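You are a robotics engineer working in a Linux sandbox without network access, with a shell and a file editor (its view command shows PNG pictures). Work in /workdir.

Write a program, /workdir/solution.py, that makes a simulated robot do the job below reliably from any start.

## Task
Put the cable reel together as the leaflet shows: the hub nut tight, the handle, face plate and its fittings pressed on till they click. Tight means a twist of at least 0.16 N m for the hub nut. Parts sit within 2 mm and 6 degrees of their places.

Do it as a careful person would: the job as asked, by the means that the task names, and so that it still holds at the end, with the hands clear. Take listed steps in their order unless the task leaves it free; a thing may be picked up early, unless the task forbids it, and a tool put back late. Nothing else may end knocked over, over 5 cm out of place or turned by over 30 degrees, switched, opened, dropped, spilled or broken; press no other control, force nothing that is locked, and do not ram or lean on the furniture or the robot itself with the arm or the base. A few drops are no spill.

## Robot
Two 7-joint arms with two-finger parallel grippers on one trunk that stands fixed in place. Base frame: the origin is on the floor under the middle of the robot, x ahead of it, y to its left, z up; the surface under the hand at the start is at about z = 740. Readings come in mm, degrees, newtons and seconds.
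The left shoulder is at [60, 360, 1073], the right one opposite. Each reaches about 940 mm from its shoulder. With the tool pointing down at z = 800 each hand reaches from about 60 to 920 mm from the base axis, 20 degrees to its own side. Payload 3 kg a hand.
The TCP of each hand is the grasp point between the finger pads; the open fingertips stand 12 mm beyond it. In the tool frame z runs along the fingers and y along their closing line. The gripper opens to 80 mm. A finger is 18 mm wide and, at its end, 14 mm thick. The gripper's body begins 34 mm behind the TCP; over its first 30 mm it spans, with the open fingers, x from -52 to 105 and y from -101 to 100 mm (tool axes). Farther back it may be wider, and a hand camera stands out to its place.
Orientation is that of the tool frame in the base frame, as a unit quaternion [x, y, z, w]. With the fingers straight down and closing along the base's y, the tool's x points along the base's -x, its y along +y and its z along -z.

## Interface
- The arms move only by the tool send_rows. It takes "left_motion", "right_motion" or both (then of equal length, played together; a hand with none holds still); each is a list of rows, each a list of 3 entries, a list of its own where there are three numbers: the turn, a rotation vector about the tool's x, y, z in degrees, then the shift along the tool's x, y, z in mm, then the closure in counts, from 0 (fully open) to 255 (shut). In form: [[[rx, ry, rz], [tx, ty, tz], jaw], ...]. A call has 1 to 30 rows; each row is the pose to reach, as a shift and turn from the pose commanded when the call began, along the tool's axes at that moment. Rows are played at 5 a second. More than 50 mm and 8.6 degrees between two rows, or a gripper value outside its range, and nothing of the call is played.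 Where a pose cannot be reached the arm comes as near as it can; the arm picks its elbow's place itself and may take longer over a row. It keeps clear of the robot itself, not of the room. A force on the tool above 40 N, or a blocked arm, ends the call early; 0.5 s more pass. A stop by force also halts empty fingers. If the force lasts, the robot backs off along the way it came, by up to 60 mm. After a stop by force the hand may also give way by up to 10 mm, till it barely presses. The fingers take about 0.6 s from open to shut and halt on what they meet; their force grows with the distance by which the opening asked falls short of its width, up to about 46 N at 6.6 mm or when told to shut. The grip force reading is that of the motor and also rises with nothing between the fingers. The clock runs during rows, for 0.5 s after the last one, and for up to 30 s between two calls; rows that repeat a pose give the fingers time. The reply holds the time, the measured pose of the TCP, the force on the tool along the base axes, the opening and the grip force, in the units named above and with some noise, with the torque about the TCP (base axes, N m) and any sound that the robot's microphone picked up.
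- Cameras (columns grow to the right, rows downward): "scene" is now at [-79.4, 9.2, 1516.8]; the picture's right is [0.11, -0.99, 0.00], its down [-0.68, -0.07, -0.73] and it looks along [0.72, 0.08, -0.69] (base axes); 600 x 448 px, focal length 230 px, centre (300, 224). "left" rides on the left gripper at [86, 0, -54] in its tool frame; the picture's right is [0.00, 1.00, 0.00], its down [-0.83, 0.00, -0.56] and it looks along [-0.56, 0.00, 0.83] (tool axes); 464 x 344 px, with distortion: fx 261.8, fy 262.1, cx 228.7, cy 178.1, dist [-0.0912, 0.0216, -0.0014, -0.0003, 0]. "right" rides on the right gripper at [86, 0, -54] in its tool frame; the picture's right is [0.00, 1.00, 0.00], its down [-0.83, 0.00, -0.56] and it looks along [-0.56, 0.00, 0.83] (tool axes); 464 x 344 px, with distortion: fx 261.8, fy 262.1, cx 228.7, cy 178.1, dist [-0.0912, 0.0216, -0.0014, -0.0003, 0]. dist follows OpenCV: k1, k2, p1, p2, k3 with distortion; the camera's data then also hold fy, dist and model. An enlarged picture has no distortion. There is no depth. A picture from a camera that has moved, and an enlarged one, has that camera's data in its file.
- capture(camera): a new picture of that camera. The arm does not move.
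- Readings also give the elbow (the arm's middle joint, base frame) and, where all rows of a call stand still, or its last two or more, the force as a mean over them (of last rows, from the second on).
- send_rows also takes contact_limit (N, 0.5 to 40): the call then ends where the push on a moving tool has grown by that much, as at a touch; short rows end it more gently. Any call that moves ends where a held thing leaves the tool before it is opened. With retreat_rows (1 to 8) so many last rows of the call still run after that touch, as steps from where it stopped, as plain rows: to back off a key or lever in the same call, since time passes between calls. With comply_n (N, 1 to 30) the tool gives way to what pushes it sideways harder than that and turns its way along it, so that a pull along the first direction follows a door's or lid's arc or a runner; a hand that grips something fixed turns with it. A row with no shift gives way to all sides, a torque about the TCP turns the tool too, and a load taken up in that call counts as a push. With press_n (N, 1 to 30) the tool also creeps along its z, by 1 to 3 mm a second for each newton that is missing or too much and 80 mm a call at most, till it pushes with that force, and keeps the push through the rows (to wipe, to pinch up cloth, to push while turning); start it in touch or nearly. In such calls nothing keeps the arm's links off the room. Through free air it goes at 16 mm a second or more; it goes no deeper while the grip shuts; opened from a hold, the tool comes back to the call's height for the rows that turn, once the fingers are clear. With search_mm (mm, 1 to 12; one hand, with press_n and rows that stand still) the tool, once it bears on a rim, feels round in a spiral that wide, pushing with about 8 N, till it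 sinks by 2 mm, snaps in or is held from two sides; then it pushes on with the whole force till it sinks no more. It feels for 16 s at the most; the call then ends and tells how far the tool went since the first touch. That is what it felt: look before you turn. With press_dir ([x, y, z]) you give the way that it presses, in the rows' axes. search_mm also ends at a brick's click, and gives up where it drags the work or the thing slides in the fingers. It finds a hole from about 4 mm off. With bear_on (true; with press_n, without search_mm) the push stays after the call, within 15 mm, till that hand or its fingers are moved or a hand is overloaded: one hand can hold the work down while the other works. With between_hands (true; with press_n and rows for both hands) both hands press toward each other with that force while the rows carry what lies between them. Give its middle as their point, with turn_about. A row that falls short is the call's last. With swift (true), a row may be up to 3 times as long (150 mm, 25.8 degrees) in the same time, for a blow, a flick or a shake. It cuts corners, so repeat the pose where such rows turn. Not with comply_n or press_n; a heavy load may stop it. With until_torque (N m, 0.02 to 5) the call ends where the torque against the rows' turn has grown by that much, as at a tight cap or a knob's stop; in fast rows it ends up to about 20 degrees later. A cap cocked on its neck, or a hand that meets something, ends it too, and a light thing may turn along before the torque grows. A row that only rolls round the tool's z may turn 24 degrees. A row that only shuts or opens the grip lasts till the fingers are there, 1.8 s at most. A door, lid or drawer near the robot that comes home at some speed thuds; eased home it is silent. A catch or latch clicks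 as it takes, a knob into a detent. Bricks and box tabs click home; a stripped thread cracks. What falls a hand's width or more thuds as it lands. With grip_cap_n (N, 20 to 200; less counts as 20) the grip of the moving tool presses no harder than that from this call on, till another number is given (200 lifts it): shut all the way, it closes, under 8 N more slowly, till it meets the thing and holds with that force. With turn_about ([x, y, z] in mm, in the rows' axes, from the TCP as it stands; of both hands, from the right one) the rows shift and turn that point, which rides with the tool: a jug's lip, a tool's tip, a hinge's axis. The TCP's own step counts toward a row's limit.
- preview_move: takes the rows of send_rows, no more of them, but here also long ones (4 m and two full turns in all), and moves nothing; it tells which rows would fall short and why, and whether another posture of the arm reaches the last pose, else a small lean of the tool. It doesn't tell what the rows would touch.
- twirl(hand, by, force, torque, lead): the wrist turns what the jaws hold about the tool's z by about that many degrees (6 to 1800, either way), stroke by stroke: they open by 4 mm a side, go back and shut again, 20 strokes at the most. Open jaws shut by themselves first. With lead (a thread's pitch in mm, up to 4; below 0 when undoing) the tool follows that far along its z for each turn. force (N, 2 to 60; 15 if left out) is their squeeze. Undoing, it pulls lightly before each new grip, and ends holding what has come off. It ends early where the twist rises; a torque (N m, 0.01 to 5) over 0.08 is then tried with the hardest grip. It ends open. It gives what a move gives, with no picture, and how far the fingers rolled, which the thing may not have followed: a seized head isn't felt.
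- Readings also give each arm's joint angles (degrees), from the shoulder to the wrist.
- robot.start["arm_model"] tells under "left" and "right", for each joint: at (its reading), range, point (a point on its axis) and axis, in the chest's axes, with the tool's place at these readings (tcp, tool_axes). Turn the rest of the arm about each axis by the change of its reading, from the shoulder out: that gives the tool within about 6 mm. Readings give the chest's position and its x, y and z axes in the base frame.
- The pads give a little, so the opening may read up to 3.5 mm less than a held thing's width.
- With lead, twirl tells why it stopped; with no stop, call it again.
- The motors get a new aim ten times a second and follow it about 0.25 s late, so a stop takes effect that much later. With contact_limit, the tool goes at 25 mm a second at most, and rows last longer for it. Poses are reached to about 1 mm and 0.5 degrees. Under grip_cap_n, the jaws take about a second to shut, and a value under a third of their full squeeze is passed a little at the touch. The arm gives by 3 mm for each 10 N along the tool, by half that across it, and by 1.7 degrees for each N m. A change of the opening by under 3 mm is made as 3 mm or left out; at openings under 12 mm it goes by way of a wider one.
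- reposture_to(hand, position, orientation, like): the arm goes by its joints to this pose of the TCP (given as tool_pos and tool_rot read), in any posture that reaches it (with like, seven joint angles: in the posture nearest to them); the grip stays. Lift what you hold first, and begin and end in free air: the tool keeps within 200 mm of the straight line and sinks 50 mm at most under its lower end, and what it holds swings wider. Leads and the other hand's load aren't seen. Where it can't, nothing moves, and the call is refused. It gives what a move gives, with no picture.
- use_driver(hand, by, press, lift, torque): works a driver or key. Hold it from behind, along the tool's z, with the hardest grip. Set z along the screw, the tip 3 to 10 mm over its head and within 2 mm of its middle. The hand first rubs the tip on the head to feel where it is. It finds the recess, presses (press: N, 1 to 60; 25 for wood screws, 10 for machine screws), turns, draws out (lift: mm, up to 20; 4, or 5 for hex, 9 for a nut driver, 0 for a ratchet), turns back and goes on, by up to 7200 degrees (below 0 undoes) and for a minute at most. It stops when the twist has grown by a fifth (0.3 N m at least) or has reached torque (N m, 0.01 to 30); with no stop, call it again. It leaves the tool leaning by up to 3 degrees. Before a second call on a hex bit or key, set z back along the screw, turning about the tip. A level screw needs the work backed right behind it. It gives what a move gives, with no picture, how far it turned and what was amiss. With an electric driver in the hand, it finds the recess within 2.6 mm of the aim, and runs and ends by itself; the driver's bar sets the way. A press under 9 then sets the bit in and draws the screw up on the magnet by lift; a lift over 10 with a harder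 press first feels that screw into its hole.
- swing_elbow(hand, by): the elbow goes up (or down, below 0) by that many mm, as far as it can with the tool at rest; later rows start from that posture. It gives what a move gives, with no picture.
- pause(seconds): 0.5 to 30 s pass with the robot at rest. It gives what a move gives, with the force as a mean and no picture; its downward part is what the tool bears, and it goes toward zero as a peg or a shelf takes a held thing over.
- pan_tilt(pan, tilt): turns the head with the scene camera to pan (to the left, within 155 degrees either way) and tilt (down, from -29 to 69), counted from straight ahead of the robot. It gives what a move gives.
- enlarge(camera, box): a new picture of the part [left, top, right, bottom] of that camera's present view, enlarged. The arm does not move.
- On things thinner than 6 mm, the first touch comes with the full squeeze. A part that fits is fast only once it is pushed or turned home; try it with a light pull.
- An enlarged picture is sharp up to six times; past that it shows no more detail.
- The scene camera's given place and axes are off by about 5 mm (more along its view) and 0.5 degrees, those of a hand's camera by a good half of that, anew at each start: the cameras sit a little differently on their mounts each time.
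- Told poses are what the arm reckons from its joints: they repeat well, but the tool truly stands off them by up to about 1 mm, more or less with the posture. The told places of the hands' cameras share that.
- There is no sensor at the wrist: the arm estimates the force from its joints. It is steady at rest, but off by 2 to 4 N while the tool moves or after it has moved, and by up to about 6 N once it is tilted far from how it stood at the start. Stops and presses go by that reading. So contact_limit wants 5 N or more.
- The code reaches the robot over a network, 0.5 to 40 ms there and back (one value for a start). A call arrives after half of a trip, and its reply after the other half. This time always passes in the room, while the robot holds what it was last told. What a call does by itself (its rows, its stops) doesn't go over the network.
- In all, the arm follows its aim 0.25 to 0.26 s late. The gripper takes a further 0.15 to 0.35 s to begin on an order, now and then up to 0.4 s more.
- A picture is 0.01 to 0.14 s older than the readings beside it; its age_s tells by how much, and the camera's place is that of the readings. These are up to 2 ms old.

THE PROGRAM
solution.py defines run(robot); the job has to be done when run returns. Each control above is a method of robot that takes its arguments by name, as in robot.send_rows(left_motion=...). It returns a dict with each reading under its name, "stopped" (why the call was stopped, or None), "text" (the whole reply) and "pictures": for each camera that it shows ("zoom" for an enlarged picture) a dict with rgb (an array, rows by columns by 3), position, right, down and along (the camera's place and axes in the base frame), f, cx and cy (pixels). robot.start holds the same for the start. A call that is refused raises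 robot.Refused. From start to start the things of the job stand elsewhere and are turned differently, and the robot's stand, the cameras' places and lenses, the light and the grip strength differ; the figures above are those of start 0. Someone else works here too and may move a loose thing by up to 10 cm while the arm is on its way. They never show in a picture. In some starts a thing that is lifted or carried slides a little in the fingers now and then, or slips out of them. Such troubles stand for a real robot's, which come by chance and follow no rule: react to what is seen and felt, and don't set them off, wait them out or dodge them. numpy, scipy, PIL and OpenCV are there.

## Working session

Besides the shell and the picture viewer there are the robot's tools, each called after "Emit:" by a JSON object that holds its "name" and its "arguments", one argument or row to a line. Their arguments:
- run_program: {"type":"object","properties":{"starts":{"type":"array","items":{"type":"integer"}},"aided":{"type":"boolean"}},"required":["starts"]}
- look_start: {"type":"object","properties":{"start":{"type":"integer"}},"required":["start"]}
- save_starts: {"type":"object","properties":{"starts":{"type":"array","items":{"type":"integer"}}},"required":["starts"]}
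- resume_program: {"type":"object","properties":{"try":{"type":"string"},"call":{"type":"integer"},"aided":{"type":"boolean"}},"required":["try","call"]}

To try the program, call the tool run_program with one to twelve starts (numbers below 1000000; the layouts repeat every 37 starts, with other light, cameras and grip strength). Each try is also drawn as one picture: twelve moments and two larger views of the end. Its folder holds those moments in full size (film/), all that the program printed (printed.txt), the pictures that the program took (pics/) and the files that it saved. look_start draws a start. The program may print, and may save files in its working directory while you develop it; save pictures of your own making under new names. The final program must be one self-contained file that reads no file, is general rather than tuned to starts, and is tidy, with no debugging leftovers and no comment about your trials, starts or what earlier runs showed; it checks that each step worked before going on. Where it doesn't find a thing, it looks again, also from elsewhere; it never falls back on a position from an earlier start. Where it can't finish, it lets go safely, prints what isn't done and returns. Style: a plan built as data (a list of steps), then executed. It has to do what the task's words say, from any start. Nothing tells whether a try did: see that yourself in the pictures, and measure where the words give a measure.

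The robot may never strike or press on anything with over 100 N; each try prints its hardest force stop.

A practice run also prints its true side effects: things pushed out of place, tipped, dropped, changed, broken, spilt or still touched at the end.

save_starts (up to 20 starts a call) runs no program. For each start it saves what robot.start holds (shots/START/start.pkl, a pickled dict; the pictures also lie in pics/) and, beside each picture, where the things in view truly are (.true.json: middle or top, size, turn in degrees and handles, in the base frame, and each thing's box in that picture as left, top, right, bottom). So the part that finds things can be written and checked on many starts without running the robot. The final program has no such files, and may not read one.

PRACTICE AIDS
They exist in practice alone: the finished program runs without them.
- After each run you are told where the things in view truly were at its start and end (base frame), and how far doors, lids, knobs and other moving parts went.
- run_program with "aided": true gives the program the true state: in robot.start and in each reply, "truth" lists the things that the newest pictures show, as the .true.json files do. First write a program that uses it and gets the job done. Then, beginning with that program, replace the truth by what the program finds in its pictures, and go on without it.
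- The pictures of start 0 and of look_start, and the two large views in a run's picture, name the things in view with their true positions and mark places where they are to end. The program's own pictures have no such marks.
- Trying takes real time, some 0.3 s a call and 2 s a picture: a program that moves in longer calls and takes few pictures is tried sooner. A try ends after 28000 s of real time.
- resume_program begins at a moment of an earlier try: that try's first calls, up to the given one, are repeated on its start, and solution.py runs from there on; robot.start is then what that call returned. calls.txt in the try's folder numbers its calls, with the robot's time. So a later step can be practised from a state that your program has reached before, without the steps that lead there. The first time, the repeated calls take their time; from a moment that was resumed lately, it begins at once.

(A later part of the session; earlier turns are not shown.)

```bash
cd /workdir; cat src/i_planner.py
```

```text
# ---------------------------------------------------------------- choosing hands, grasps and ways

RELAY_PRICE = 6.0       # of putting a part down to take it anew
REEL_RIM = np.array([94 * compass(angle) for angle in range(0, 360, 10)])
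REEL_BOW = np.vstack([slab(-53, 53, -147, -147, 0, 0, 12)] + [slab(s * 53, s * 53, -135, -90, 0, 0, 12) for s in SIDES])
REEL_FEET = np.array([(0, 0, 0), (-45, -105, 0), (45, -105, 0)])


def arm_prices(hand, tools):
    """How awkward each tool pose is; infinite where it can't be taken."""
    prices = np.full(len(tools), np.inf)
    live = np.flatnonzero((tools[:, 2, 2] < -0.45) & (abs(tools[:, 2, 1]) < 0.5))
    lean, slant = np.degrees(np.arccos(-tools[live, 2, 2].clip(-1))), abs(tools[live, 2, 1])
    prices[live] = hand.strain(tools[live]) + (lean / 40) ** 2 + (slant > 0.25) * 40 * slant
    return prices


def tool_prices(hand, relief, tools, gaps):
    """How awkward and how crowded each tool pose is."""
    prices = arm_prices(hand, tools)
    for gap in np.unique(gaps):
        for points, limits in ((finger_points(gap), ((1.5, -0.3, np.inf), (3, -0.3, 2.5), (6, -0.3, 0.7))),
                               (BODY_POINTS, ((6, -1.5, np.inf), (9, -5, 1.5)))):
            live = np.flatnonzero(np.isfinite(prices) & (gaps == gap))
            world = spread(tools[live], points)
            for margin, depth, price in limits:
                prices[live[relief.intrusion(world, margin) > depth]] += price
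    return prices


def grasp_prices(hand, relief, kind, poses, wanted=slice(None)):
    """For each of the kind's grasps its price at the best of some equivalent poses of the part, and that pose."""
    grasps, widths, _ = kind.grasps
    prices = np.full((len(poses), len(grasps)), np.inf)
    tools = (poses[:, None] @ grasps[wanted]).reshape(-1, 4, 4)
    gaps = np.tile(opening_for(widths[wanted]), len(poses))
    prices[:, wanted] = tool_prices(hand, relief, tools, gaps).reshape(len(poses), -1)
    return prices.min(0), poses[prices.argmin(0)]


def sighting(point, distance, leans):
    """Tool poses all round, at which the hand's camera looks at a point from a distance."""
    return (np.array([tool_pose(point, yaw, lean) for yaw in range(0, 360, 20) for lean in leans])
            @ shift(*-place(CAMERA_MOUNT, (0, 0, distance))))


def cheapest(prices, count):
    order = np.argsort(prices)[:count]
    return order[np.isfinite(prices[order])]


@dataclass
class Hop:
    """One carry of a part by one hand."""
    price: float
    hand: Hand = None
    grasp: np.ndarray = None    # the tool in the part's frame
    width: float = 0.0
    start: np.ndarray = None    # poses of the part
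    end: np.ndarray = None
    is_last: bool = True


def price_of(hop):
    return hop.price


class Planner:
    def __init__(self, bench, hands):
        self.bench, self.hands = bench, hands

    def route(self, part, goal, favourite=None):
        """The first hop of the best way to bring a part to its goal: straight there, or to a place to take it anew."""
        kind, relief, symmetries = part.kind, self.bench.relief(part), np.array(part.kind.symmetries)
        grasps, widths, _ = kind.grasps
        takes, starts, gives, ends = {}, {}, {}, {}
        for hand in self.hands:
            takes[hand], starts[hand] = grasp_prices(hand, relief, kind, kind.tidied(part.pose) @ symmetries)
            gives[hand], ends[hand] = grasp_prices(hand, relief, kind, goal @ symmetries)
            takes[hand] += 1.5 * (hand is not favourite)
            gives[hand] += kind.fitting_prices
        direct = {hand: prices.copy() for hand, prices in gives.items()}

        def best_hop():
            hand = min(self.hands, key=lambda one: np.min(takes[one] + gives[one]))
            k = np.argmin(takes[hand] + gives[hand])
            return Hop(takes[hand][k] + gives[hand][k], hand, grasps[k], widths[k], starts[hand][k], ends[hand][k],
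                       is_last=gives[hand][k] == direct[hand][k])

        easiest_take, easiest_give = (min(prices.min() for prices in table.values()) for table in (takes, gives))
        if np.isfinite(easiest_take + easiest_give):
            for good_enough in (RELAY_PRICE + 1, 4 * RELAY_PRICE, np.inf):
                if best_hop().price >= easiest_take + good_enough:
                    self.add_relays(kind, relief, list(self.rests(part, goal, relief, takes, gives)), gives, ends)
        return best_hop()

    def add_relays(self, kind, relief, rests, gives, ends):
        """Lower the grasps' prices of being rid of a part, where one more halt on the board makes that easier."""
        symmetries, holds, middle = np.array(kind.symmetries), kind.grasps[2], kind.solid.middle
        onwards = np.min([[np.min(grasp_prices(hand, relief, kind, rest @ symmetries, np.isfinite(gives[hand]))[0] + gives[hand])
                           for rest in rests] for hand in self.hands], 0)
        for k in cheapest(onwards, len(rests)):
            for hand, slope in itertools.product(self.hands, kind.slopes(rests[k])):
                tipped = symmetries @ shift(*middle) @ rot_y(slope) @ shift(*-middle)
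                extra = holds + onwards[k] + RELAY_PRICE + 0.1 * abs(slope)
                prices, poses = grasp_prices(hand, relief, kind, shift(z=0.5 + 0.13 * abs(slope)) @ rests[k] @ tipped,
                                             extra < gives[hand])
                better = prices + extra < gives[hand]
                gives[hand][better], ends[hand][better] = (prices + extra)[better], poses[better]

    def aside(self, part):
        """A hop that takes a part to a free place on the board."""
        for spot in self.spots_near(part, self.hands):
            hop = self.route(part, shift(z=0.5) @ part.kind.at_rest(levelled(part.kind.tidied(part.pose)), spot))
            if np.isfinite(hop.price):
                return hop
        return Hop(np.inf)

    def take_price(self, part, *without):
        """The price of the easiest way to take a part, if some others were away."""
        relief, poses = self.bench.relief(part, *without), part.kind.tidied(part.pose) @ np.array(part.kind.symmetries)
        return min((grasp_prices(hand, relief, part.kind, poses)[0] + part.kind.grasps[2]).min() for hand in self.hands)

    def hindrance(self, part):
        """A loose neighbour that hems a part in and can be taken away, if there is one."""
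        def distance(other):
            return norm(other.middle - part.middle) - other.kind.solid.radius

        near = [other for other in self.bench.others(part) if other.root.kind is not REEL_SHELL and distance(other) < 110]
        near.sort(key=lambda other: min(self.take_price(part, other), 50) + distance(other) / 50)
        if self.take_price(part, *near) < self.take_price(part) - 10:
            return next((other for other in near if np.isfinite(self.aside(other).price)), None)
        return None

    def hems_in(self, shell, pose, parts):
        """Whether the reel, if it stood at a pose, would make one of the parts much harder to take."""
        members, here = self.bench.joined_to(shell), shell.placing
        near = [part for part in parts if norm((part.middle - pose[:3, 3])[:2]) < 210 + part.kind.solid.radius]
        shell.placing = pose
        answer = any(self.take_price(part) > self.take_price(part, *members) + 6 for part in near)
        shell.placing = here
        return answer

    def spots_near(self, part, hands):
        def pricing(spots):
            return np.linalg.norm(spots - part.middle, axis=1) / 100 + np.min([reach_price(hand, spots) for hand in hands], 0)

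        return self.spots(part, self.bench.relief(), pricing, 6)

    def spots(self, part, relief, pricing, most):
        """The best few places on the board with room to put a part down."""
        solid = part.kind.solid
        spots = place(self.bench.board, lattice(*(np.arange(-half, half, 10) for half in BOARD_HALF), [0]))
        size = np.linalg.norm((solid.creases[:, :3] - solid.middle)[:, :2 if solid.radius > 40 else 3], axis=1).max()
        room, inside = relief.room(spots) - size, -self.bench.overhang(spots).max(1) - min(size, 40)
        prices = np.minimum(pricing(spots), 50) + np.exp(2 - room / 25) + np.exp(1 - inside / 15)
        return spots[peaks(np.where((room > 8) & (inside > 10), 100 - prices, 0), spots, 70, most)]

    def rests(self, part, goal, relief, takes, gives):
        """Poses at which a part could be put down on its way."""
        def pricing(spots):
            way = np.linalg.norm(spots - part.middle, axis=1) + np.linalg.norm(spots - goal[:3, 3], axis=1)
            return way / 300 + sum(np.min([prices[hand].min() + reach_price(hand, spots, 660) for hand in self.hands], 0)
                                   for prices in (takes, gives))

        for spot, (stance, period) in itertools.product(self.spots(part, relief, pricing, 4), part.kind.stances):
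            for yaw in range(0, 360, 360 if part.kind.is_round and not period else 30):
                yield part.kind.at_rest(rot_z(yaw) @ stance, spot)

    def way_out(self, hand, part):
        """A pose at which the hand can put down the part that it holds."""
        kind, relief, spots = part.kind, self.bench.relief(), self.spots_near(part, [hand])
        up = kind.stance_of(part.pose)[0]
        turns = [rot_z(yaw) @ turn for yaw in range(0, 360, 15) for turn in (swung(up, UP), part.pose)]
        poses = np.array([kind.at_rest(turn, spot) for spot in spots for turn in turns]).reshape(-1, 4, 4)
        tools = shift(z=1.5) @ poses @ inverse(part.placing)
        prices = tool_prices(hand, relief, tools, np.full(len(tools), opening_for(hand.gap)))
        prices += [kind.stance_of(pose)[1] / 3 + norm(turn_between(part.pose, pose)) / 180 for pose in poses]
        if not np.isfinite(prices).any():
            raise Setback(f"there is no place to put the {kind.name} down")
        return poses[prices.argmin()]

    def clearance(self, hand, start, end, gap):
        """The least height of the tool at which it and its load pass over all things between two poses."""
        points, load = np.vstack([finger_points(gap), BODY_POINTS]), self.bench.held_by(hand)
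        if load:
            points = np.vstack([points, place(load.placing, load.kind.solid.skin[:900])])
        path = np.array([moved_to(pose, pose[:3, 3] * (1, 1, 0)) for pose in [start] + hand.line(start, end, 50)])
        return self.bench.relief().intrusion(spread(path, points), 9).max()

    def best_tool(self, tools, gap, without=(), favourite=None):
        """The price, hand and pose of the easiest among some tool poses."""
        relief, tools = self.bench.relief(*without), np.array(tools)
        prices = np.array([tool_prices(hand, relief, tools, np.full(len(tools), gap)) + 1.5 * (hand is not favourite)
                           for hand in self.hands])
        side, k = np.unravel_index(prices.argmin(), prices.shape)
        return prices[side, k], self.hands[side], tools[k]

    def viewpoints(self, part, point, distance, favourite):
        """A hand, and two tool poses from which it sees a point of a part from different sides, and an end of it."""
        tools = sighting(point, distance, (-15, 0, 15, 30))
        relief, turns, sights = self.bench.relief(part), tools[:, :3, :3], tools[:, :3, :3] @ CAMERA_MOUNT[:3, 2]
        hidden = relief.intrusion(point - sights[:, None] * np.arange(18, distance, 4)[:, None], 6) > 0
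        sidelong = abs(sights @ part.pose[:3, 2]) < 0.45
        alike, options = sights @ sights.T > np.cos(np.radians(35)), []
        for hand in self.hands:
            prices = tool_prices(hand, relief, shift(z=-12) @ tools, np.full(len(tools), 60)) + 8 * hidden
            pairs = (np.add.outer(prices, prices) + 12 * alike + 6 * np.outer(sidelong, sidelong)
                     + 0.5 * (3 - np.einsum("aij,bij->ab", turns, turns)))
            first, second = np.unravel_index(pairs.argmin(), pairs.shape)
            options.append((pairs.min() + 2 * (hand is not favourite), hand, tools[first], tools[second]))
        return min(options, key=lambda option: option[0])

    def better_place(self, shell, work):
        """The member and hop by which to slide the reel to where some work is easier, or None if it should stay.

        work: loose parts, each with its seat in the shell's frame.
        """
        bench, members = self.bench, self.bench.joined_to(shell)
        relief, here = bench.relief(*members), shell.pose
        offsets, yaws = lattice(np.arange(-240, 241, 20), np.arange(-240, 241, 20), [0]), np.arange(-180, 180, 15)
        poses = np.tile([rot_z(yaw) @ moved_to(here, 0) for yaw in yaws], (len(offsets), 1, 1))
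        poses[:, :3, 3] = here[:3, 3] + np.repeat(offsets, len(yaws), 0)
        effort = np.add.outer(np.linalg.norm(offsets, axis=1) / 150, abs(yaws) / 120).ravel()
        is_free = relief.room(spread(poses, np.vstack([REEL_RIM, REEL_BOW, REEL_BOW * (1, 1.12, 1)]))).min(1) > 8
        is_borne = (bench.overhang(spread(poses, REEL_FEET)).max(2) < (-55, -5, -5)).all(1)
        prices = np.where(effort == 0, 8.0 * ~is_free + 8.0 * ~is_borne, np.where(is_free & is_borne, 4 + effort, np.inf))
        poses, effort, prices = (column[np.isfinite(prices)] for column in (poses, effort, prices))
        prices += np.min([reach_price(hand, poses[:, :3, 3]) for hand in self.hands], 0)
        prices += sum(self.work_prices(part, poses @ seat, relief) for part, seat in work)
        for part, _ in work:
            prices += (np.maximum(185 - np.linalg.norm(poses[:, :2, 3] - part.middle[:2], axis=1), 0) / 30) ** 2
        body = np.vstack([REEL_RIM, REEL_BOW if len(members) > 1 else REEL_BOW[REEL_BOW[:, 1] > -115]])
        beside, holds, struck = [part for part, _ in work if not bench.is_on_reel(part)], self.holds_on(members), []
        for k in cheapest(prices, 1500):
            room = relief.room(spread(np.array([slid(here, poses[k], share) for share in np.linspace(0, 1, 20)]), body))
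            if room.min() < min(7, room[0].min()) or any(norm(poses[k, :3, 3] - centre) < 1 for centre in struck):
                continue
            member, hop = self.slide(holds, poses[k] @ inverse(here), relief)
            if effort[k] == 0 or hop.price < 14:
                if not self.hems_in(shell, poses[k], beside):
                    return (member, hop) if effort[k] else None
                struck.append(poses[k, :3, 3])
        return None

    def work_prices(self, part, goals, surroundings):
        """A rough price of bringing a part to each of many goals."""
        kind, relief, symmetries = part.kind, self.bench.relief(part), np.array(part.kind.symmetries)
        (grasps, widths, _), prices = kind.grasps, np.full(len(goals), 60.0)
        for hand in self.hands:
            direct = grasp_prices(hand, relief, kind, kind.tidied(part.pose) @ symmetries)[0] + kind.fitting_prices
            for takes in (direct, RELAY_PRICE + kind.solid.radius / 6 + kind.fitting_prices):
                order = cheapest(takes, 60)
                for k in order[np.sort(np.unique(grasps[order, :3, :3].round(1), axis=0, return_index=True)[1])[:6]]:
                    corners = hand_corners(opening_for(widths[k]))
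                    for symmetry in symmetries[:len(ALL_ROUND):6 if kind.is_round else 1]:
                        live = np.flatnonzero(takes[k] < prices)
                        tools = goals[live] @ (symmetry @ grasps[k])
                        offers = takes[k] + arm_prices(hand, tools)
                        better = np.flatnonzero(offers < prices[live])
                        better = better[surroundings.intrusion(spread(tools[better], corners), 8) < -1]
                        prices[live[better]] = offers[better]
        return prices

    def holds_on(self, members):
        """The parts by which the reel can be slid, each with a hand and the prices of its grasps."""
        return [(member, hand, member.kind.grasps[2] + grasp_prices(hand, self.bench.relief(member), member.kind, member.pose[None])[0])
                for member in members if member.kind in (REEL_SHELL, CARRYING_HANDLE) for hand in self.hands]

    def slide(self, holds, motion, relief):
        """The part by which the reel is best given a motion, and the hop for it."""
        options = []
        for member, hand, takes in holds:
            (grasps, widths, _), start, end = member.kind.grasps, member.pose, motion @ member.pose
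            prices = takes + grasp_prices(hand, relief, member.kind, end[None], cheapest(takes, 300))[0]
            rolls = [hand.sign * hand.posture(pose @ grasps)[3] for pose in (start, end)]
            prices[abs(rolls[1] - rolls[0] - heading(motion[:3, 0])) > 90] = np.inf
            k = prices.argmin()
            options.append((member, Hop(prices[k], hand, grasps[k], widths[k], start, end)))
        return min(options, key=lambda option: option[1].price)


def reach_price(hand, points, easy=690):
    """A rough price of working at the points, from their distance alone."""
    return (np.maximum(np.linalg.norm((points - hand.shoulder)[..., :2], axis=-1) - easy, 0) / 30) ** 2


def slid(start, end, share):
    """A pose on the way between two poses that differ by a level shift and turn."""
    turn = heading((end @ inverse(start))[:3, 0])
    return moved_to(rot_z(share * turn) @ start, start[:3, 3] + share * (end[:3, 3] - start[:3, 3]))
```

```bash
cd /workdir; cat src/k_eyes.py src/m_plan.py
```

```text
# ---------------------------------------------------------------- looking

# Least scores of a part that shows beyond doubt, of one that was searched for, and of one that was expected there.
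PLAIN, FOUND, SEEN = 0.55, 0.45, 0.3
TILES = [(left, top, left + 232, top + 172) for left in (0, 116, 232) for top in (0, 110)]
STATIONS = [(-135, 225, 320), (-90, 110, 290), (-170, 330, 350)]    # of the left hand's surveys, from the board's middle


class Eyes:
    """Finds the board and the parts, and keeps the bench's record of them true."""

    def __init__(self, link, bench, mover):
        self.link, self.bench, self.mover, self.refuted = link, bench, mover, []

    def view(self, hand, points, pad, part):
        """A close view of some points of a part by the hand's camera."""
        hand.rest()
        camera = hand.pose @ hand.mount
        local = place(inverse(camera), points)
        picture = self.link.enlarge(hand.side, np.vstack([local + (pad, pad, 0), local - (pad, pad, 0)]))
        blockers = self.bench.blockers(part, *self.bench.riders(part))
        return View(picture, camera, [(fingers(round(hand.gap)), hand.pose), *blockers], hand.tint)

    def panorama(self, hand, tool):
        """A wide view by the hand's camera from a pose of the tool."""
        self.mover.use(hand)
        hand.set_jaw(80)
        self.mover.travel(hand, tool)
        hand.rest()
        pictures = [self.link.zoom(hand.side, tile) for tile in TILES]
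        view = stitched(pictures, hand.pose @ hand.mount, [(fingers(80), hand.pose)])
        view.tint = hand.tint = tint_of(view, self.bench.board)
        return view

    def stations(self):
        """Hands and poses for views of the whole board."""
        return [(hand, self.bench.board @ tool_pose(np.multiply(station, (1, hand.sign, 1))))
                for station in STATIONS for hand in self.mover.hands]

    def stations_near(self, point):
        """Hands and poses for views around a point: aslant, and from straight above."""
        options = [self.mover.planner.best_tool(sighting((*point[:2], BOARD_TOP), distance, leans), 80, (), self.mover.active)
                   for distance, leans in ((330, (0, 5)), (300, (25, 35)))]
        return [(hand, tool) for price, hand, tool in options if np.isfinite(price)]

    def calibrate(self, hand):
        """Find how the camera sits on its hand, from its view of the finger pads over the mat."""
        best = Fit(np.eye(4))
        for x, y, yaw in ((-110, 150, -90), (-60, 230, -40), (-110, 60, -130)):
            self.mover.travel(hand, self.bench.board @ tool_pose((x, hand.sign * y, 150), hand.sign * yaw), gap=42)
            hand.rest()
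            pads, views = finger_pads(hand.gap), []
            for side in SIDES:
                local = place(inverse(CAMERA_MOUNT), pads.creases[side * pads.creases[:, 1] > 0, :3])
                views.append(View(self.link.enlarge(hand.side, np.vstack([local + (9, 9, 0), local - (9, 9, 0)])), CAMERA_MOUNT))
            for offset in lattice((-4, 0, 4), (-4, 0, 4), (-6, 0, 6)) @ CAMERA_MOUNT[:3, :3].T:
                result = fit(pads, shift(*offset), views, (2.5, 2.5, 5, 0.3, 0.3, 0.3), 2.5, np.eye(4), CAMERA_MOUNT)
                if result.score > best.score:
                    best = fit(pads, result.pose, views, (2.5, 2.5, 5, 0.3, 0.3, 0.3), 0.8, np.eye(4), CAMERA_MOUNT)
                    best.score = max(best.score, result.score)
            if best.score > 0.5:
                break
        hand.mount = inverse(best.pose) @ CAMERA_MOUNT

    def find_board(self):
        """Find the board from the head, then closely from both hands; returns the hands' views."""
        for hand in self.mover.hands:
            self.mover.park(hand)
        for pan, tilt, box in ((5, 46, (130, 97, 470, 351)), (15, 42, (70, 52, 530, 396)), (-10, 50, (70, 52, 530, 396))):
            self.link.call("pan_tilt", pan=pan, tilt=tilt)
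            picture = self.link.zoom("scene", box)
            camera = shift(*picture["position"])
            camera[:3, :3] = np.transpose([picture[axis] for axis in ("right", "down", "along")])
            rough, views = board_in(View(picture, trued(camera))), []
            if rough.score > 0.1:
                self.bench.board = rough.pose
                for hand, tool in self.stations()[:2]:
                    self.calibrate(hand)
                    views.append(self.panorama(hand, tool))
                close = board_near(rough.pose, views)
                if close.score > 0.25:
                    self.bench.board = close.pose
                    return views
        raise Setback("the work board isn't to be seen")

    def take_stock(self, views, kinds, least=FOUND, lie=ON_BENCH, around=None):
        """Search the views for one more part of each of the kinds; returns those that show."""
        bench, scans, found = self.bench, [Scan(view) for view in views], []
        for kind in kinds:
            for scan in scans:
                scan.allow_for(bench.blockers(), keep_surfaces=lie is not ON_BENCH)
            spots = spots_on(bench, kind)
            if around is not None:
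                spots = spots[np.linalg.norm((spots - around)[:, :2], axis=1) < 100 + kind.solid.radius]
            for middle, radius in ([(part.middle, kind.solid.radius) for part in bench.parts if part.kind is kind]
                                   + [(middle, 12) for other, middle in self.refuted if other is kind]):
                spots = spots[np.linalg.norm((spots - middle)[:, :2], axis=1) > radius]
            result = search(kind, scans, bench, bench.relief(), spots, lie)
            if result.score > least:
                is_plain = slack_of(kind, result.pose, bench) is FLAT and result.score > PLAIN and kind is not WINDING_PEG
                found.append(Part(kind, result.pose, is_sure=is_plain and lie is ON_BENCH))
                bench.parts.append(found[-1])
        return found

    def survey(self):
        """Find the board and all parts, from further places as long as some don't show."""
        self.bench.parts.clear()
        views, stations = self.find_board(), self.stations()[2:]
        self.take_stock(views, self.bench.missing(), PLAIN)
        while True:
            for part in self.take_stock(views, self.bench.missing(), SEEN):
                self.make_sure(part)
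            if not stations or not self.bench.missing():
                return
            views = [self.panorama(*stations.pop(0))]

    def find(self, kind, seat=None):
        """Look for a part whose place isn't known, until one of the guesses proves true."""
        is_found = any(self.make_sure(part) for part in self.guesses(kind, seat))
        self.bench.last_seen.pop(kind, None)
        if not is_found:
            self.refuted.clear()
            raise Setback(f"the {kind.name} isn't to be seen")

    def guesses(self, kind, seat):
        """Where a part may be: in its seat if it was lost near that, around where it was, elsewhere, on top of things."""
        last, views = self.bench.last_seen.pop(kind, None), []
        if last is not None:
            if seat is not None and norm((last - seat[:3, 3])[:2]) < 70:
                self.bench.parts.append(Part(kind, seat))
                yield self.bench.parts[-1]
                self.refuted.clear()
            for hand, tool in self.stations_near(last):
                views.append(self.panorama(hand, tool))
                yield from self.take_stock(views[-1:], [kind])
            for lie in (ON_THINGS, ANYHOW, ANYHOW):
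                yield from self.take_stock(views, [kind], SEEN, lie, last)
        for hand, tool in self.stations():
            views.append(self.panorama(hand, tool))
            yield from self.take_stock(views[-1:], [kind])
        for lie in 3 * (ON_THINGS, ON_BENCH):
            yield from self.take_stock(views, [kind], SEEN, lie)

    def refute(self, part):
        """Strike off a part that isn't where it seemed to be."""
        self.refuted.append((part.kind, part.middle))
        self.bench.lose(part)

    def find_reel(self, shell):
        """Find the reel anew, by the topmost of its large parts."""
        bench, members = self.bench, self.bench.joined_to(shell)
        top = [part for kind in (FACE_PLATE, WINDING_DRUM, REEL_SHELL) for part in members if part.kind is kind][0]
        stand = Relief(bench.board, [])
        stand.heights += top.pose[2, 3] - shell.pose[2, 3]
        for hand, tool in self.stations():
            scan = Scan(self.panorama(hand, tool))
            result = search(top.kind, [scan], bench, stand, spots_on(bench, top.kind), Lie(top.pose[2, 3] + 3))
            if result.score > FOUND - 0.05:
                shell.seen_at(result.pose @ inverse(top.pose) @ shell.pose)
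                if top.kind is WINDING_DRUM:
                    scan.allow_for(bench.blockers(shell), keep_surfaces=True)
                    shell.seen_at(best_fit(REEL_SHELL, shell.pose, [scan.source], FLAT, 3, scan).pose)
                return

    def make_sure(self, part):
        """Inspect a part as long as it isn't well known how it lies; returns whether it is there."""
        return all(part.is_sure or self.inspect(part) for _ in range(3))

    def inspect(self, part):
        """See how a loose part lies, from two sides; returns whether it is there."""
        bench, kind, views = self.bench, part.kind, []
        distance = 135 + kind.solid.radius
        price, hand, *tools = self.mover.planner.viewpoints(part, part.middle, distance, self.mover.active)
        if not np.isfinite(price):
            self.refute(part)
            return False
        for tool in sorted(tools, key=lambda pose: norm(turn_between(hand.pose, pose))):
            self.mover.travel(hand, tool, gap=60)
            views.append(self.view(hand, [part.middle], kind.solid.radius + 14, part))
        if bench.overhang(part.middle).max() > -kind.solid.radius - 10:
            edges = [view.shrunk(0.5) for view in views]
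            for view in edges:
                view.blockers.append((kind.solid, part.pose))
            bench.board = fit(BOARD, bench.board, edges, (1, 1, 0.01, 0.01, 0.01, 0.02), 2.5).pose
        spots = part.middle + lattice(np.arange(-12, 13, 2), np.arange(-12, 13, 2), [0])
        scans = [Scan(view, distance) for view in views]
        results = [search(kind, scans, bench, bench.relief(part), spots, ON_THINGS, views),
                   best_fit(kind, part.pose, views, LOOSE, 4, scans[0])]
        if kind.solid.radius < 25 or max(result.score for result in results) < FOUND:
            results.append(search_freely(kind, scans, part.pose))
        results = [fit(kind.solid, result.pose, views, LOOSE, 0.8) for result in results]
        result = max((result for result in results if bench.has_room_for(part, result.pose)),
                     key=lambda result: result.score, default=Fit(part.pose))
        if result.score < kind.proof or not any(view.shows(kind.paint, place(result.pose, kind.solid.core)) for view in views):
            self.refute(part)
            return False
        part.is_sure = norm(place(result.pose, kind.solid.middle) - part.middle) < 15
        pose = righted(kind, result.pose, views)
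        part.placing = bench.settled(kind, pose if pose is result.pose else fit(kind.solid, pose, views, LOOSE, 4).pose, 4)
        return True

    def refit(self, part, view, slack, reach, axes=np.eye(4)):
        """A fit of a part near its known pose, with a wider search if that is poor."""
        shape = self.bench.shape(part)

        def best_of(anchors, known=None):
            fits = [(fit(shape, anchor, [view], slack, reach, axes=axes), anchor) for anchor in anchors]
            return max(fits + ([known] if known else []), key=lambda pair: pair[0].evidence + 12 * (pair is known))

        best = best_of([part.pose])
        if best[0].score < 0.5 and part.holder is None:
            best = best_of([shift(*(1.7 * reach * compass(angle))) @ part.pose for angle in range(0, 360, 45)], best)
        if part.kind.twists:
            best = best_of([moved_to(part.pose, best[0].pose[:3, 3]) @ rot_z(angle) for angle in part.kind.twists], best)
        result = fit(shape, best[0].pose, [view], slack, 0.7, best[1], axes)
        return Fit(righted(part.kind, result.pose, [view]), result.score, result.points)

    def look(self, hand, part, slack, reach=2.5):
        """Correct a part's pose by a close view; returns whether it is there."""
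        points = place(part.pose, part.kind.solid.creases[:, :3])
        result = self.refit(part, self.view(hand, points, 3 + reach, part), slack, reach)
        if result.score > SEEN and result.points > 30:
            part.seen_at(result.pose)
        return result.score > SEEN and result.points > 30

    def look_in_hand(self, hand, part):
        """Find how the part sits in the fingers; returns whether that could be seen."""
        view = self.view(hand, place(part.pose, part.kind.solid.creases[:, :3]), 7, part)
        result = self.refit(part, view, (1, 1, 1, 1.5, 1.5, 1.5), 1.5, hand.pose)
        if result.score < 0.45:
            known = part.placing
            for x, z, turn in lattice((-4, 0, 4), (-3, 0, 3, 7), (-10, 0, 10)):
                part.placing = shift(x, 0, z + PAD_CENTRE) @ rot_y(turn) @ shift(z=-PAD_CENTRE) @ known
                other = fit(part.kind.solid, part.pose, [view], (3, 1, 3, 2, 6, 2), 2.5, axes=hand.pose)
                result = other if other.score > result.score + 0.08 else result
            part.placing = known
        if result.score > SEEN:
            part.seen_at(righted(part.kind, result.pose, [view]))
        return result.score > SEEN


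# ---------------------------------------------------------------- the plan

PLATE_SEAT = shift(z=47.5)
TRIES = 8       # of one step


@dataclass
class Step:
    title: str
    skill: object       # a method of Fitter
    arguments: tuple = ()
    is_needed: bool = True      # or only a help for later steps


def make_plan():
    """The leaflet's steps, in its order."""
    nut = Fitting(HUB_NUT, REEL_SHELL, shift(z=34), entry=11.5, drop=6.5, perch=7.5)
    inside = [Fitting(CARRYING_HANDLE, REEL_SHELL, shift(0, -122.4, 16.8), entry=14.5, clip=Clip((0, 15.4, 17), 76, in_hand=False)),
              Fitting(LEAD_GUIDE, REEL_SHELL, shift(90, 0, 9), entry=44),
              Fitting(NYLON_WASHER, REEL_SHELL, shift(z=8.5), entry=37, drop=7),
              Fitting(WINDING_DRUM, REEL_SHELL, shift(z=16.8), entry=29),
              Fitting(NYLON_WASHER, REEL_SHELL, shift(z=25.4), entry=20),
              nut]
    outside = [Fitting(FACE_PLATE, REEL_SHELL, PLATE_SEAT, entry=6, clip=Clip((0, 0, 24.6), 46)),
               Fitting(SOCKET_MODULE, FACE_PLATE, shift(z=9.4), entry=16, clip=Clip((0, 0, 24.3), 28, in_hand=False)),
               Fitting(RESET_CAP, FACE_PLATE, shift(*CAP_PIN, 17.5), entry=7, clip=Clip((0, 0, 11), 0)),
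               Fitting(PILOT_LENS, FACE_PLATE, shift(*LENS_PIN, 17.5), entry=7, clip=Clip((0, 0, 11), 0)),
               *(Fitting(WINDING_PEG, FACE_PLATE, shift(*pin, 17), entry=9, snug=7.3, clip=Clip((0, 0, 24), 0)) for pin in PEG_PINS)]

    def fit_all(fittings):
        return [Step("bring the shell within reach", Fitter.make_room, (fittings,), is_needed=False),
                *(Step(f"fit the {fitting.kind.name}", Fitter.fit_part, (fitting,)) for fitting in fittings)]

    return [Step("find the parts", Fitter.survey),
            Step("secure parts that lie at the table's edge", Fitter.secure, is_needed=False),
            *fit_all(inside),
            Step("tighten the hub nut", Fitter.tighten, (nut,)),
            *fit_all(outside),
            Step("turn the face plate's label toward the handle", Fitter.align_plate),
            Step("make sure that all clips hold", Fitter.press_home)]


def carry_out(step, fitter, setbacks):
    """Do one step, recovering from setbacks; returns whether the work can go on."""
    for hand in fitter.mover.hands:
        hand.mishaps.clear()
    for _ in range(TRIES):
        try:
            if fitter.is_upset:
                fitter.recover()
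            step.skill(fitter, *step.arguments)
            return True
        except setbacks as setback:
            fitter.note_setback()
            print(f"{step.title}: {setback}")
    return not step.is_needed


def run(robot):
    fitter, plan, setbacks = Fitter(robot), make_plan(), (Setback, robot.Refused, ValueError)
    while plan and carry_out(plan[0], fitter, setbacks):
        plan.pop(0)
    for _ in range(TRIES):
        try:
            fitter.withdraw()
            break
        except setbacks as setback:
            print(f"take the hands away: {setback}")
    print("Not done: " + "; ".join(step.title for step in plan) if plan else "The cable reel is put together.")
```

```bash
cd /workdir; cat src/l_skills.py
```

```text
# ---------------------------------------------------------------- the work itself

THREAD_PITCH = 1.25
TIGHT = 0.4         # N m to which the nut is drawn, well over what is asked
HOVER = 60          # from where a hand looks at what it is about to take


@dataclass
class Clip:
    """How a part is pressed on till it clicks."""
    point: tuple                # of the part, for the fingertips to press on
    gap: float                  # between the fingertips
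    in_hand: bool = True        # whether it is first pressed as it is held


@dataclass(eq=False)
class Fitting:
    """A part's place on the reel, and how it gets there."""
    kind: Kind
    host: Kind
    seat: np.ndarray            # in the host's frame
    entry: float                # height over the seat at which it first meets the host
    drop: float = 0.0           # height over the seat at which it is let go
    perch: float = 0.0          # height over the seat at which it then stays
    snug: float = 3.0           # how much higher it may stick, though it has found its way
    clip: Clip = None
    part: Part = None

    @property
    def let_go_in_shell(self):
        """The pose at which the part is let go, in the shell's frame."""
        return shift(z=self.drop) @ (self.seat if self.host is REEL_SHELL else PLATE_SEAT @ self.seat)

    def holds(self, pose):
        """Whether a part at that pose in the host's frame is in this place."""
        middle = self.kind.solid.middle
        x, y, z = place(pose, middle) - place(self.seat, middle)
        return np.hypot(x, y) < 2.5 and -2.5 < z < self.perch + self.snug and tilt_of(self.kind.tidied(pose)) < 7


class Fitter:
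    def __init__(self, robot):
        self.link, self.bench = Link(robot), Bench()
        self.mover = Mover(self.link, self.bench)
        self.planner, self.eyes = self.mover.planner, Eyes(self.link, self.bench, self.mover)
        self.clipped = []       # the fittings so far that click
        self.is_upset = False   # whether a setback has yet to be recovered from

    # ------------------------------------------------------------ finding

    def survey(self):
        self.eyes.survey()

    def host(self, kind):
        if not any(part.kind is kind for part in self.bench.parts):
            self.eyes.find(kind)
        return self.bench.the(kind)

    def go_to_see(self, part, side=0, hand=None):
        """Bring a camera to one of two good views of a part; returns its hand."""
        distance, top = 130 + 1.2 * part.kind.solid.radius, place(part.pose, (*part.kind.solid.middle[:2], part.kind.solid.high[2]))
        _, hand, *tools = self.planner.viewpoints(part, top, distance, hand or self.mover.active)
        self.mover.travel(hand, tools[side], gap=60)
        return hand

    def look_from_above(self, part, hand=None, slack=(3, 3, 0.3, 0.1, 0.1, 3), reach=4):
        """Go and look at a part on the bench; returns whether it is there."""
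        return self.eyes.look(self.go_to_see(part, hand=hand), part, slack, reach)

    def sight_reel(self, hand=None):
        """Make sure where the reel stands, finding it anew if it has been moved."""
        shell = self.host(REEL_SHELL)
        top = next((part for part in self.bench.joined_to(shell) if part.kind is FACE_PLATE), shell)
        if not self.look_from_above(top, hand):
            self.eyes.find_reel(shell)
            if not self.look_from_above(top, hand):
                raise Setback("the reel isn't to be seen")

    # ------------------------------------------------------------ carrying

    def fetch(self, fitting):
        """Get the part for a fitting into a hand, well held; returns it with its seat, turned to suit that hand."""
        kind, host = fitting.kind, self.host(fitting.host)
        for _ in range(16):
            if self.mover.active.upper_arm_twist > 70:
                self.mover.park(self.mover.active)
            if not self.bench.loose(kind) or (kind in self.bench.last_seen and kind in self.bench.missing()):
                self.eyes.find(kind, host.pose @ shift(z=fitting.perch) @ fitting.seat)
            goal, parts = shift(z=fitting.drop) @ host.pose @ fitting.seat, self.bench.loose(kind)
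            on_reel = [part for part in parts if self.bench.is_on_reel(part)]
            hop, part = min(((self.planner.route(part, goal, self.mover.active), part) for part in on_reel or parts),
                            key=lambda pair: min(pair[0].price, 200) - 3 * pair[1].is_sure)
            if not part.is_sure:
                self.eyes.inspect(part)
            elif fitting.holds(inverse(host.pose) @ part.pose):
                return part, fitting.seat
            elif on_reel and kind is FACE_PLATE:
                self.set_aside(part)
            elif not np.isfinite(hop.price):
                self.clear_way(fitting, part)
            elif self.take(part, hop):
                if hop.is_last:
                    return part, fitting.seat @ inverse(goal) @ hop.end
                self.put_down(part, hop.end)
        raise Setback(f"the {kind.name} can't be got into a good hold")

    def clear_way(self, fitting, part):
        """Move what keeps a part from being taken to its place: a loose neighbour, or else the reel."""
        neighbour = self.planner.hindrance(part)
        if neighbour:
            self.set_aside(neighbour)
        elif self.slide_reel([(part, fitting.let_go_in_shell)]):
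            part.is_sure = False
        else:
            self.eyes.refute(part)
            raise Setback(f"there is no way to take the {part.kind.name} to its place")

    def set_aside(self, part):
        """Move a loose part to a free place on the board."""
        if self.eyes.make_sure(part):
            hop = self.planner.aside(part)
            if np.isfinite(hop.price) and self.take(part, hop):
                self.put_down(part, hop.end)

    def secure(self):
        """Bring onto the board what lies between it and the table's front edge, and might roll off."""
        def at_risk():
            return [part for part in self.bench.parts
                    if part.kind.mark is BLIND_HOLE and place(inverse(self.bench.board), part.middle)[0] < 3 - BOARD_HALF[0]]

        for _ in range(3):
            for part in at_risk():
                self.set_aside(part)

    def approach(self, part, hop):
        """Bring the open fingers around a part, after a look at it; returns whether it still lay as it seemed to."""
        hand, mover, axis = hop.hand, self.mover, part.pose[:3, 2]
        grasp = inverse(part.pose) @ hop.start @ hop.grasp
        distance = HOVER + 0.5 * part.kind.solid.radius
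        hover = part.pose @ grasp @ shift(z=-distance)
        if not np.isfinite(hand.strain(hover[None])[0]):
            hover = shift(z=distance) @ part.pose @ grasp
        hover[2, 3] = max(hover[2, 3], self.planner.clearance(hand, hover, hover, 60) + 20)
        mover.travel(hand, hover, gap=max(opening_for(hop.width), 40))
        lies_flat = part.kind.stance_of(part.pose)[1] < 0.5
        if not self.eyes.look(hand, part, (3, 3, 0.3, 0.1, 0.1, 4) if lies_flat else (1.5, 1.5, 0.7, 1.5, 1.5, 2), 3.5):
            part.is_sure = False
            return False
        if axis @ part.pose[:3, 2] < 0:
            return False
        if part.kind.is_round:
            part.seen_at(moved_to(swung(hop.start[:3, 2] * np.sign(hop.start[:3, 2] @ part.pose[:3, 2]), part.pose[:3, 2])
                                  @ hop.start @ hop.grasp @ inverse(grasp), part.pose[:3, 3]))
        tool = part.pose @ grasp
        mover.travel(hand, shift(z=22) @ tool, gap=opening_for(hop.width))
        if hand.creep(tool, 7) and hand.pose[2, 3] > tool[2, 3] + 1.5:
            part.is_sure = False
            raise Setback(f"the fingers met something over the {part.kind.name}")
        hand.settle(tool, tolerance=0.5, tries=2)
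        return True

    def take(self, part, hop):
        hand = hop.hand
        if part.kind is FACE_PLATE and hop.is_last:
            self.sight_reel(hand)       # the plate, once held, hides it
        grasp = inverse(part.pose) @ hop.start @ hop.grasp
        if not self.approach(part, hop):
            return False
        self.mover.grip(hand, part, hop.width)
        part.placing = part.pose @ grasp @ inverse(hop.grasp)
        part.hand_over(holder=hand)
        part.placing[1, 3] = inverse(hop.grasp)[1, 3]
        self.mover.lift(hand, 15, 60)
        return True

    def put_down(self, part, pose):
        """Set the held part on the board at about that pose."""
        hand, kind = part.holder, part.kind
        self.mover.travel(hand, shift(z=20) @ pose @ inverse(part.placing))
        tool = pose @ inverse(part.placing)
        self.eyes.look_in_hand(hand, part)
        lowest = place(tool @ part.placing, kind.solid.creases[:, :3])[:, 2].min()
        hand.creep(shift(z=BOARD_TOP + 0.2 - lowest) @ tool, 6)
        self.mover.check_load(hand)
        self.mover.release(hand, part)
        part.placing = self.bench.settled(kind, part.pose, 30)
        part.is_sure = kind.stance_of(part.pose)[1] < 0.5
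        self.mover.lift(hand, 25)

    def clear_hands(self):
        """After a setback: put down what is held, and come away."""
        for hand in self.mover.hands:
            part, hand.aim = self.bench.held_by(hand), hand.pose
            if part:
                self.mover.lift(hand, 25, 50)
                self.put_down(part, self.planner.way_out(hand, part))
                part.is_sure = False
            elif hand.pose[2, 3] < SAFE_HEIGHT:
                if hand.reading("grip_force") > 5 and hand.gap > 2:
                    hand.open_to(min(hand.gap + 9, 80))
                hand.move(shift(z=SAFE_HEIGHT - hand.aim[2, 3]) @ hand.aim, speed=80)

    def note_setback(self):
        self.is_upset = True
        if self.mover.active:
            self.mover.active.mishaps.append(self.mover.active.pose)

    def recover(self):
        """Start afresh, with empty hands and a new look at the reel, unless a large part may have fallen on it."""
        self.withdraw()
        if not {FACE_PLATE, WINDING_DRUM} & set(self.bench.missing()):
            self.sight_reel()
        self.is_upset = False

    def withdraw(self):
        self.clear_hands()
        for hand in self.mover.hands:
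            self.mover.park(hand)

    def make_room(self, fittings):
        """See to it that the coming fittings can be reached with ease."""
        work = {}
        for fitting in fittings:
            free = [part for part in self.bench.loose(fitting.kind) if part not in work]
            work.update({part: fitting.let_go_in_shell for part in free[:1]})
        self.slide_reel(list(work.items()))

    def slide_reel(self, work):
        """Slide the reel to where some work is easier; returns whether there was such a place."""
        self.sight_reel()
        shell = self.bench.the(REEL_SHELL)
        choice = self.planner.better_place(shell, work)
        if choice is None:
            return False
        member, hop = choice
        if not self.approach(member, hop):
            raise Setback("the reel isn't where it was")
        hand, start = hop.hand, shell.pose
        self.mover.grip(hand, member, hop.width)
        hold, end = inverse(start) @ shift(z=0.3) @ hand.aim, hop.end @ inverse(member.pose) @ start
        count = int(max(norm((end - start)[:3, 3]) / 10, norm(turn_between(start, end)) / 5)) + 2
        stopped = hand.play([slid(start, end, share) @ hold for share in np.linspace(0, 1, count)])
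        reached = hand.pose @ inverse(hold)
        shell.seen_at(moved_to(levelled(reached), (*reached[:2, 3], start[2, 3])))
        hand.open_to(opening_for(hop.width) + 2)
        self.mover.lift(hand, 35)
        self.sight_reel(hand)
        if stopped:
            raise Setback(f"the reel didn't slide freely ({stopped})")
        return True

    # ------------------------------------------------------------ fitting

    def fit_part(self, fitting):
        """Put a part in its place and, if it is one that clicks, press it home."""
        if fitting.clip and fitting not in self.clipped:
            self.clipped.append(fitting)
        if fitting.part is None:
            part, seat = self.fetch(fitting)
            if part.holder:
                self.insert(fitting, part, seat)
            part.host, part.placing, fitting.part = self.bench.the(fitting.host), shift(z=fitting.perch) @ seat, part
        self.confirm(fitting)
        self.press_home()

    def insert(self, fitting, part, seat):
        """Lower the held part into its place, feeling for the way if it stops short, and let it go."""
        hand, mover, host = part.holder, self.mover, self.bench.the(fitting.host)

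        def tool_at(height):
            return shift(z=height) @ host.pose @ seat @ inverse(part.placing)

        def rise():
            return part.pose[2, 3] - (host.pose @ seat)[2, 3]

        def is_in():
            return rise() < fitting.drop + fitting.snug or (fitting.clip and self.all_clicked())

        for twist in (0, 0, 1.5, -3):
            self.aim_at(part, host, tool_at(fitting.entry + (70 if part.kind is WINDING_DRUM else 25)))
            if not np.isfinite(tool_prices(hand, self.bench.relief(), tool_at(fitting.drop + 1)[None], np.array([hand.gap]))[0]):
                raise Setback(f"the {part.kind.name} sits badly in the fingers")
            seat = seat @ rot_z(twist)
            if hand.creep(tool_at(fitting.entry + 3), 8) and rise() > fitting.entry + 5:
                raise Setback(f"something is in the way of the {part.kind.name}")
            hand.settle(tool_at(fitting.entry + 3), part.placing[:3, 3], tries=3)
            end = fitting.drop or -2
            hand.creep(tool_at(end), 6)
            for feel in ({"comply_n": 1}, {"search_mm": 3}):
                if not is_in():
                    hand.push(10, rows=4, **feel)
                    hand.ease()
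                if not is_in():
                    hand.creep(shift(z=end - rise()) @ hand.aim, 6)
            mover.check_load(hand)
            if is_in() or rise() < fitting.entry - 10:
                break
            mover.lift(hand, fitting.entry + 6 - rise(), 40)
        else:
            raise Setback(f"the {part.kind.name} doesn't go into its place")
        if fitting.clip and fitting.clip.in_hand:
            self.bear_down(hand)
            hand.ease()
        mover.release(hand, part, host)
        mover.lift(hand, 30)

    def aim_at(self, part, host, tool):
        """From over the seat, see where the host is and how the part sits in the fingers."""
        hand = part.holder
        self.mover.travel(hand, tool)
        if not self.eyes.look_in_hand(hand, part):
            self.mover.check_load(hand)
            raise Setback(f"the {part.kind.name} can't be made out in the fingers")
        if part.kind is not FACE_PLATE and not self.eyes.look(hand, host, (1.5, 1.5, 0.3, 0.1, 0.1, 0.6)):
            raise Setback("the reel isn't where it was")

    def all_clicked(self):
        return self.link.clicks - self.link.pops >= len(self.clipped)

    def bear_down(self, hand):
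        """Press down, harder and harder, until there is a click; beyond 30 N that takes small steps."""
        for force in (18, 30):
            if not self.all_clicked():
                hand.push(force, comply_n=1.5)
        for _ in range(6):
            if self.all_clicked() or hand.force[2] > 36.5 or hand.play([shift(z=-1.2) @ hand.aim] * 5):
                break

    def press_home(self):
        """While a click is missing, press on the newest clipped part and, if one has come undone, on the older ones."""
        for fitting in reversed(self.clipped if self.link.pops else self.clipped[-1:]):
            if not self.all_clicked():
                self.poke(fitting)
        if not self.all_clicked():
            raise Setback(f"the {self.clipped[-1].kind.name} doesn't click")

    def poke(self, fitting):
        """Press on a placed part with the fingertips, upright if they can be: leaning, they jam it."""
        part, clip = fitting.part, fitting.clip
        yaws = range(0, 360, 15) if clip.gap == 0 else (90, 270) if part.kind is CARRYING_HANDLE else range(0, 360, 90)
        for leans in ((0,), (-6, 6)):
            tools = [part.pose @ tool_pose(np.add(clip.point, 3 * UP), yaw, lean) @ shift(z=-FINGERTIP)
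                     for yaw in yaws for lean in leans]
            price, hand, tool = self.planner.best_tool(tools, clip.gap, [part], self.mover.active)
            if np.isfinite(price):
                break
        else:
            return
        self.mover.travel(hand, shift(z=fitting.snug + 6) @ tool, gap=clip.gap)
        hand.creep(shift(z=-8) @ tool, 6)
        self.bear_down(hand)
        if not self.all_clicked():
            hand.push(25, comply_n=1.5)
            hand.play([shift(z=-16) @ hand.aim] * 3)    # one short shove, which the arm's own force stop ends
        hand.ease()
        self.mover.go(hand, shift(z=30) @ tool, 60)

    def confirm(self, fitting):
        """See that a part sits in its place, from where the hand is, else from afresh; returns its height over the seat."""
        part, hand = fitting.part, self.mover.active
        self.mover.travel(hand, shift(z=25 + 0.6 * part.kind.solid.radius) @ hand.aim, gap=max(hand.gap, 40))
        for attempt in range(3):
            if attempt:
                self.sight_reel()
                hand = self.go_to_see(part, attempt - 1)
            view = self.eyes.view(hand, place(part.pose, part.kind.solid.creases[:, :3]), 8, part)
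            result = self.eyes.refit(part, view, (0.7, 0.7, 3, 1.5, 1.5, 1.5), fitting.snug)
            if result.score > SEEN and fitting.holds(inverse(part.host.pose) @ result.pose):
                return result.pose[2, 3] - (part.host.pose @ fitting.seat)[2, 3]
        part.hand_over()
        part.placing, part.is_sure, fitting.part = result.pose if result.score > SEEN else part.pose, False, None
        raise Setback(f"the {part.kind.name} doesn't sit in its place")

    # ------------------------------------------------------------ the nut and the plate's bearing

    def tighten(self, fitting):
        """Run the nut down, then draw it tight while pressing the reel onto the board."""
        if fitting.part is None:
            self.fit_part(fitting)
        nut, shell, hold = fitting.part, fitting.part.host, fitting.seat @ shift(z=11.5 + PAD_CENTRE)
        tools = [shell.pose @ hold @ tool_pose((0, 0, 0), yaw) for yaw in range(0, 360, 10)]
        hand = self.planner.best_tool(tools, 42, [nut], self.mover.active)[1]
        tool = min(tools, key=lambda pose: abs(hand.posture(pose[None])[3][0] + 45 - 85 * hand.sign))
        self.mover.travel(hand, shift(z=HOVER) @ tool, gap=42)
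        if not self.eyes.look(hand, shell, (1.5, 1.5, 0.3, 0.1, 0.1, 0.6)):
            raise Setback("the reel isn't where it was")
        tool = moved_to(tool, (shell.pose @ hold)[:3, 3])
        for _ in range(10):
            self.mover.go(hand, shift(z=THREAD_PITCH) @ tool, 50)
            hand.settle(shift(z=THREAD_PITCH) @ tool, tolerance=0.4, tries=2)
            stopped = self.link.call("twirl", hand=hand.side, by=360, force=20, lead=THREAD_PITCH, torque=0.12)["stopped"]
            hand.aim = hand.pose
            if stopped:
                nut.placing = fitting.seat
                break
        self.mover.go(hand, tool, 40)
        twist = self.draw_tight(hand, nut) if stopped else 0.0
        self.mover.lift(hand, 30)
        if self.confirm(fitting) > 4 or twist < TIGHT:
            raise Setback("the hub nut doesn't come tight")

    def draw_tight(self, hand, nut):
        """Turn the nut by small steps while bearing on it; returns the twist reached."""
        self.mover.grip(hand, nut, 31.2)
        slack, twist = hand.twist(), 0.0
        for _ in range(25):
            hand.play([hand.aim @ rot_z(2 if twist > 0.1 else 4)] * 3, press_n=15)
            twist = hand.twist() - slack
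            if twist >= TIGHT:
                break
        hand.push(4)
        hand.open_to(42)
        return twist

    def align_plate(self):
        """The plate turns with the drum: if it has been turned, nudge a peg till its label is toward the handle again."""
        plate, handle = self.bench.the(FACE_PLATE), self.bench.the(CARRYING_HANDLE)
        pegs = [part for part in self.bench.parts if part.kind is WINDING_PEG]
        for _ in range(5):
            self.sight_reel()
            seen = plate.pose
            if not self.look_from_above(handle, slack=(6, 6, 0.5, 0.2, 0.2, 4), reach=8):
                raise Setback("the handle isn't to be seen")
            bearing = np.clip(wrap(heading(place(inverse(seen), handle.middle)) + 90), -25, 25)
            plate.seen_at(seen)
            if abs(bearing) < 2.5:
                return
            tools = [tool_pose(peg.middle + 8 * UP, heading(peg.middle - plate.middle) + yaw, lean)
                     for peg in pegs for yaw in (0, 180) for lean in (-15, 0, 15)]
            _, hand, tool = self.planner.best_tool(tools, 20, pegs, self.mover.active)
            self.mover.travel(hand, shift(z=22) @ tool, gap=20)
            if not hand.creep(tool, 7):
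                hand.creep(seen @ rot_z(bearing + 2.3 * np.sign(bearing)) @ inverse(seen) @ tool, 15)
                plate.seen_at(seen @ rot_z(bearing))
            self.mover.lift(hand, 30)
        raise Setback("the face plate's label doesn't point to the handle")
```

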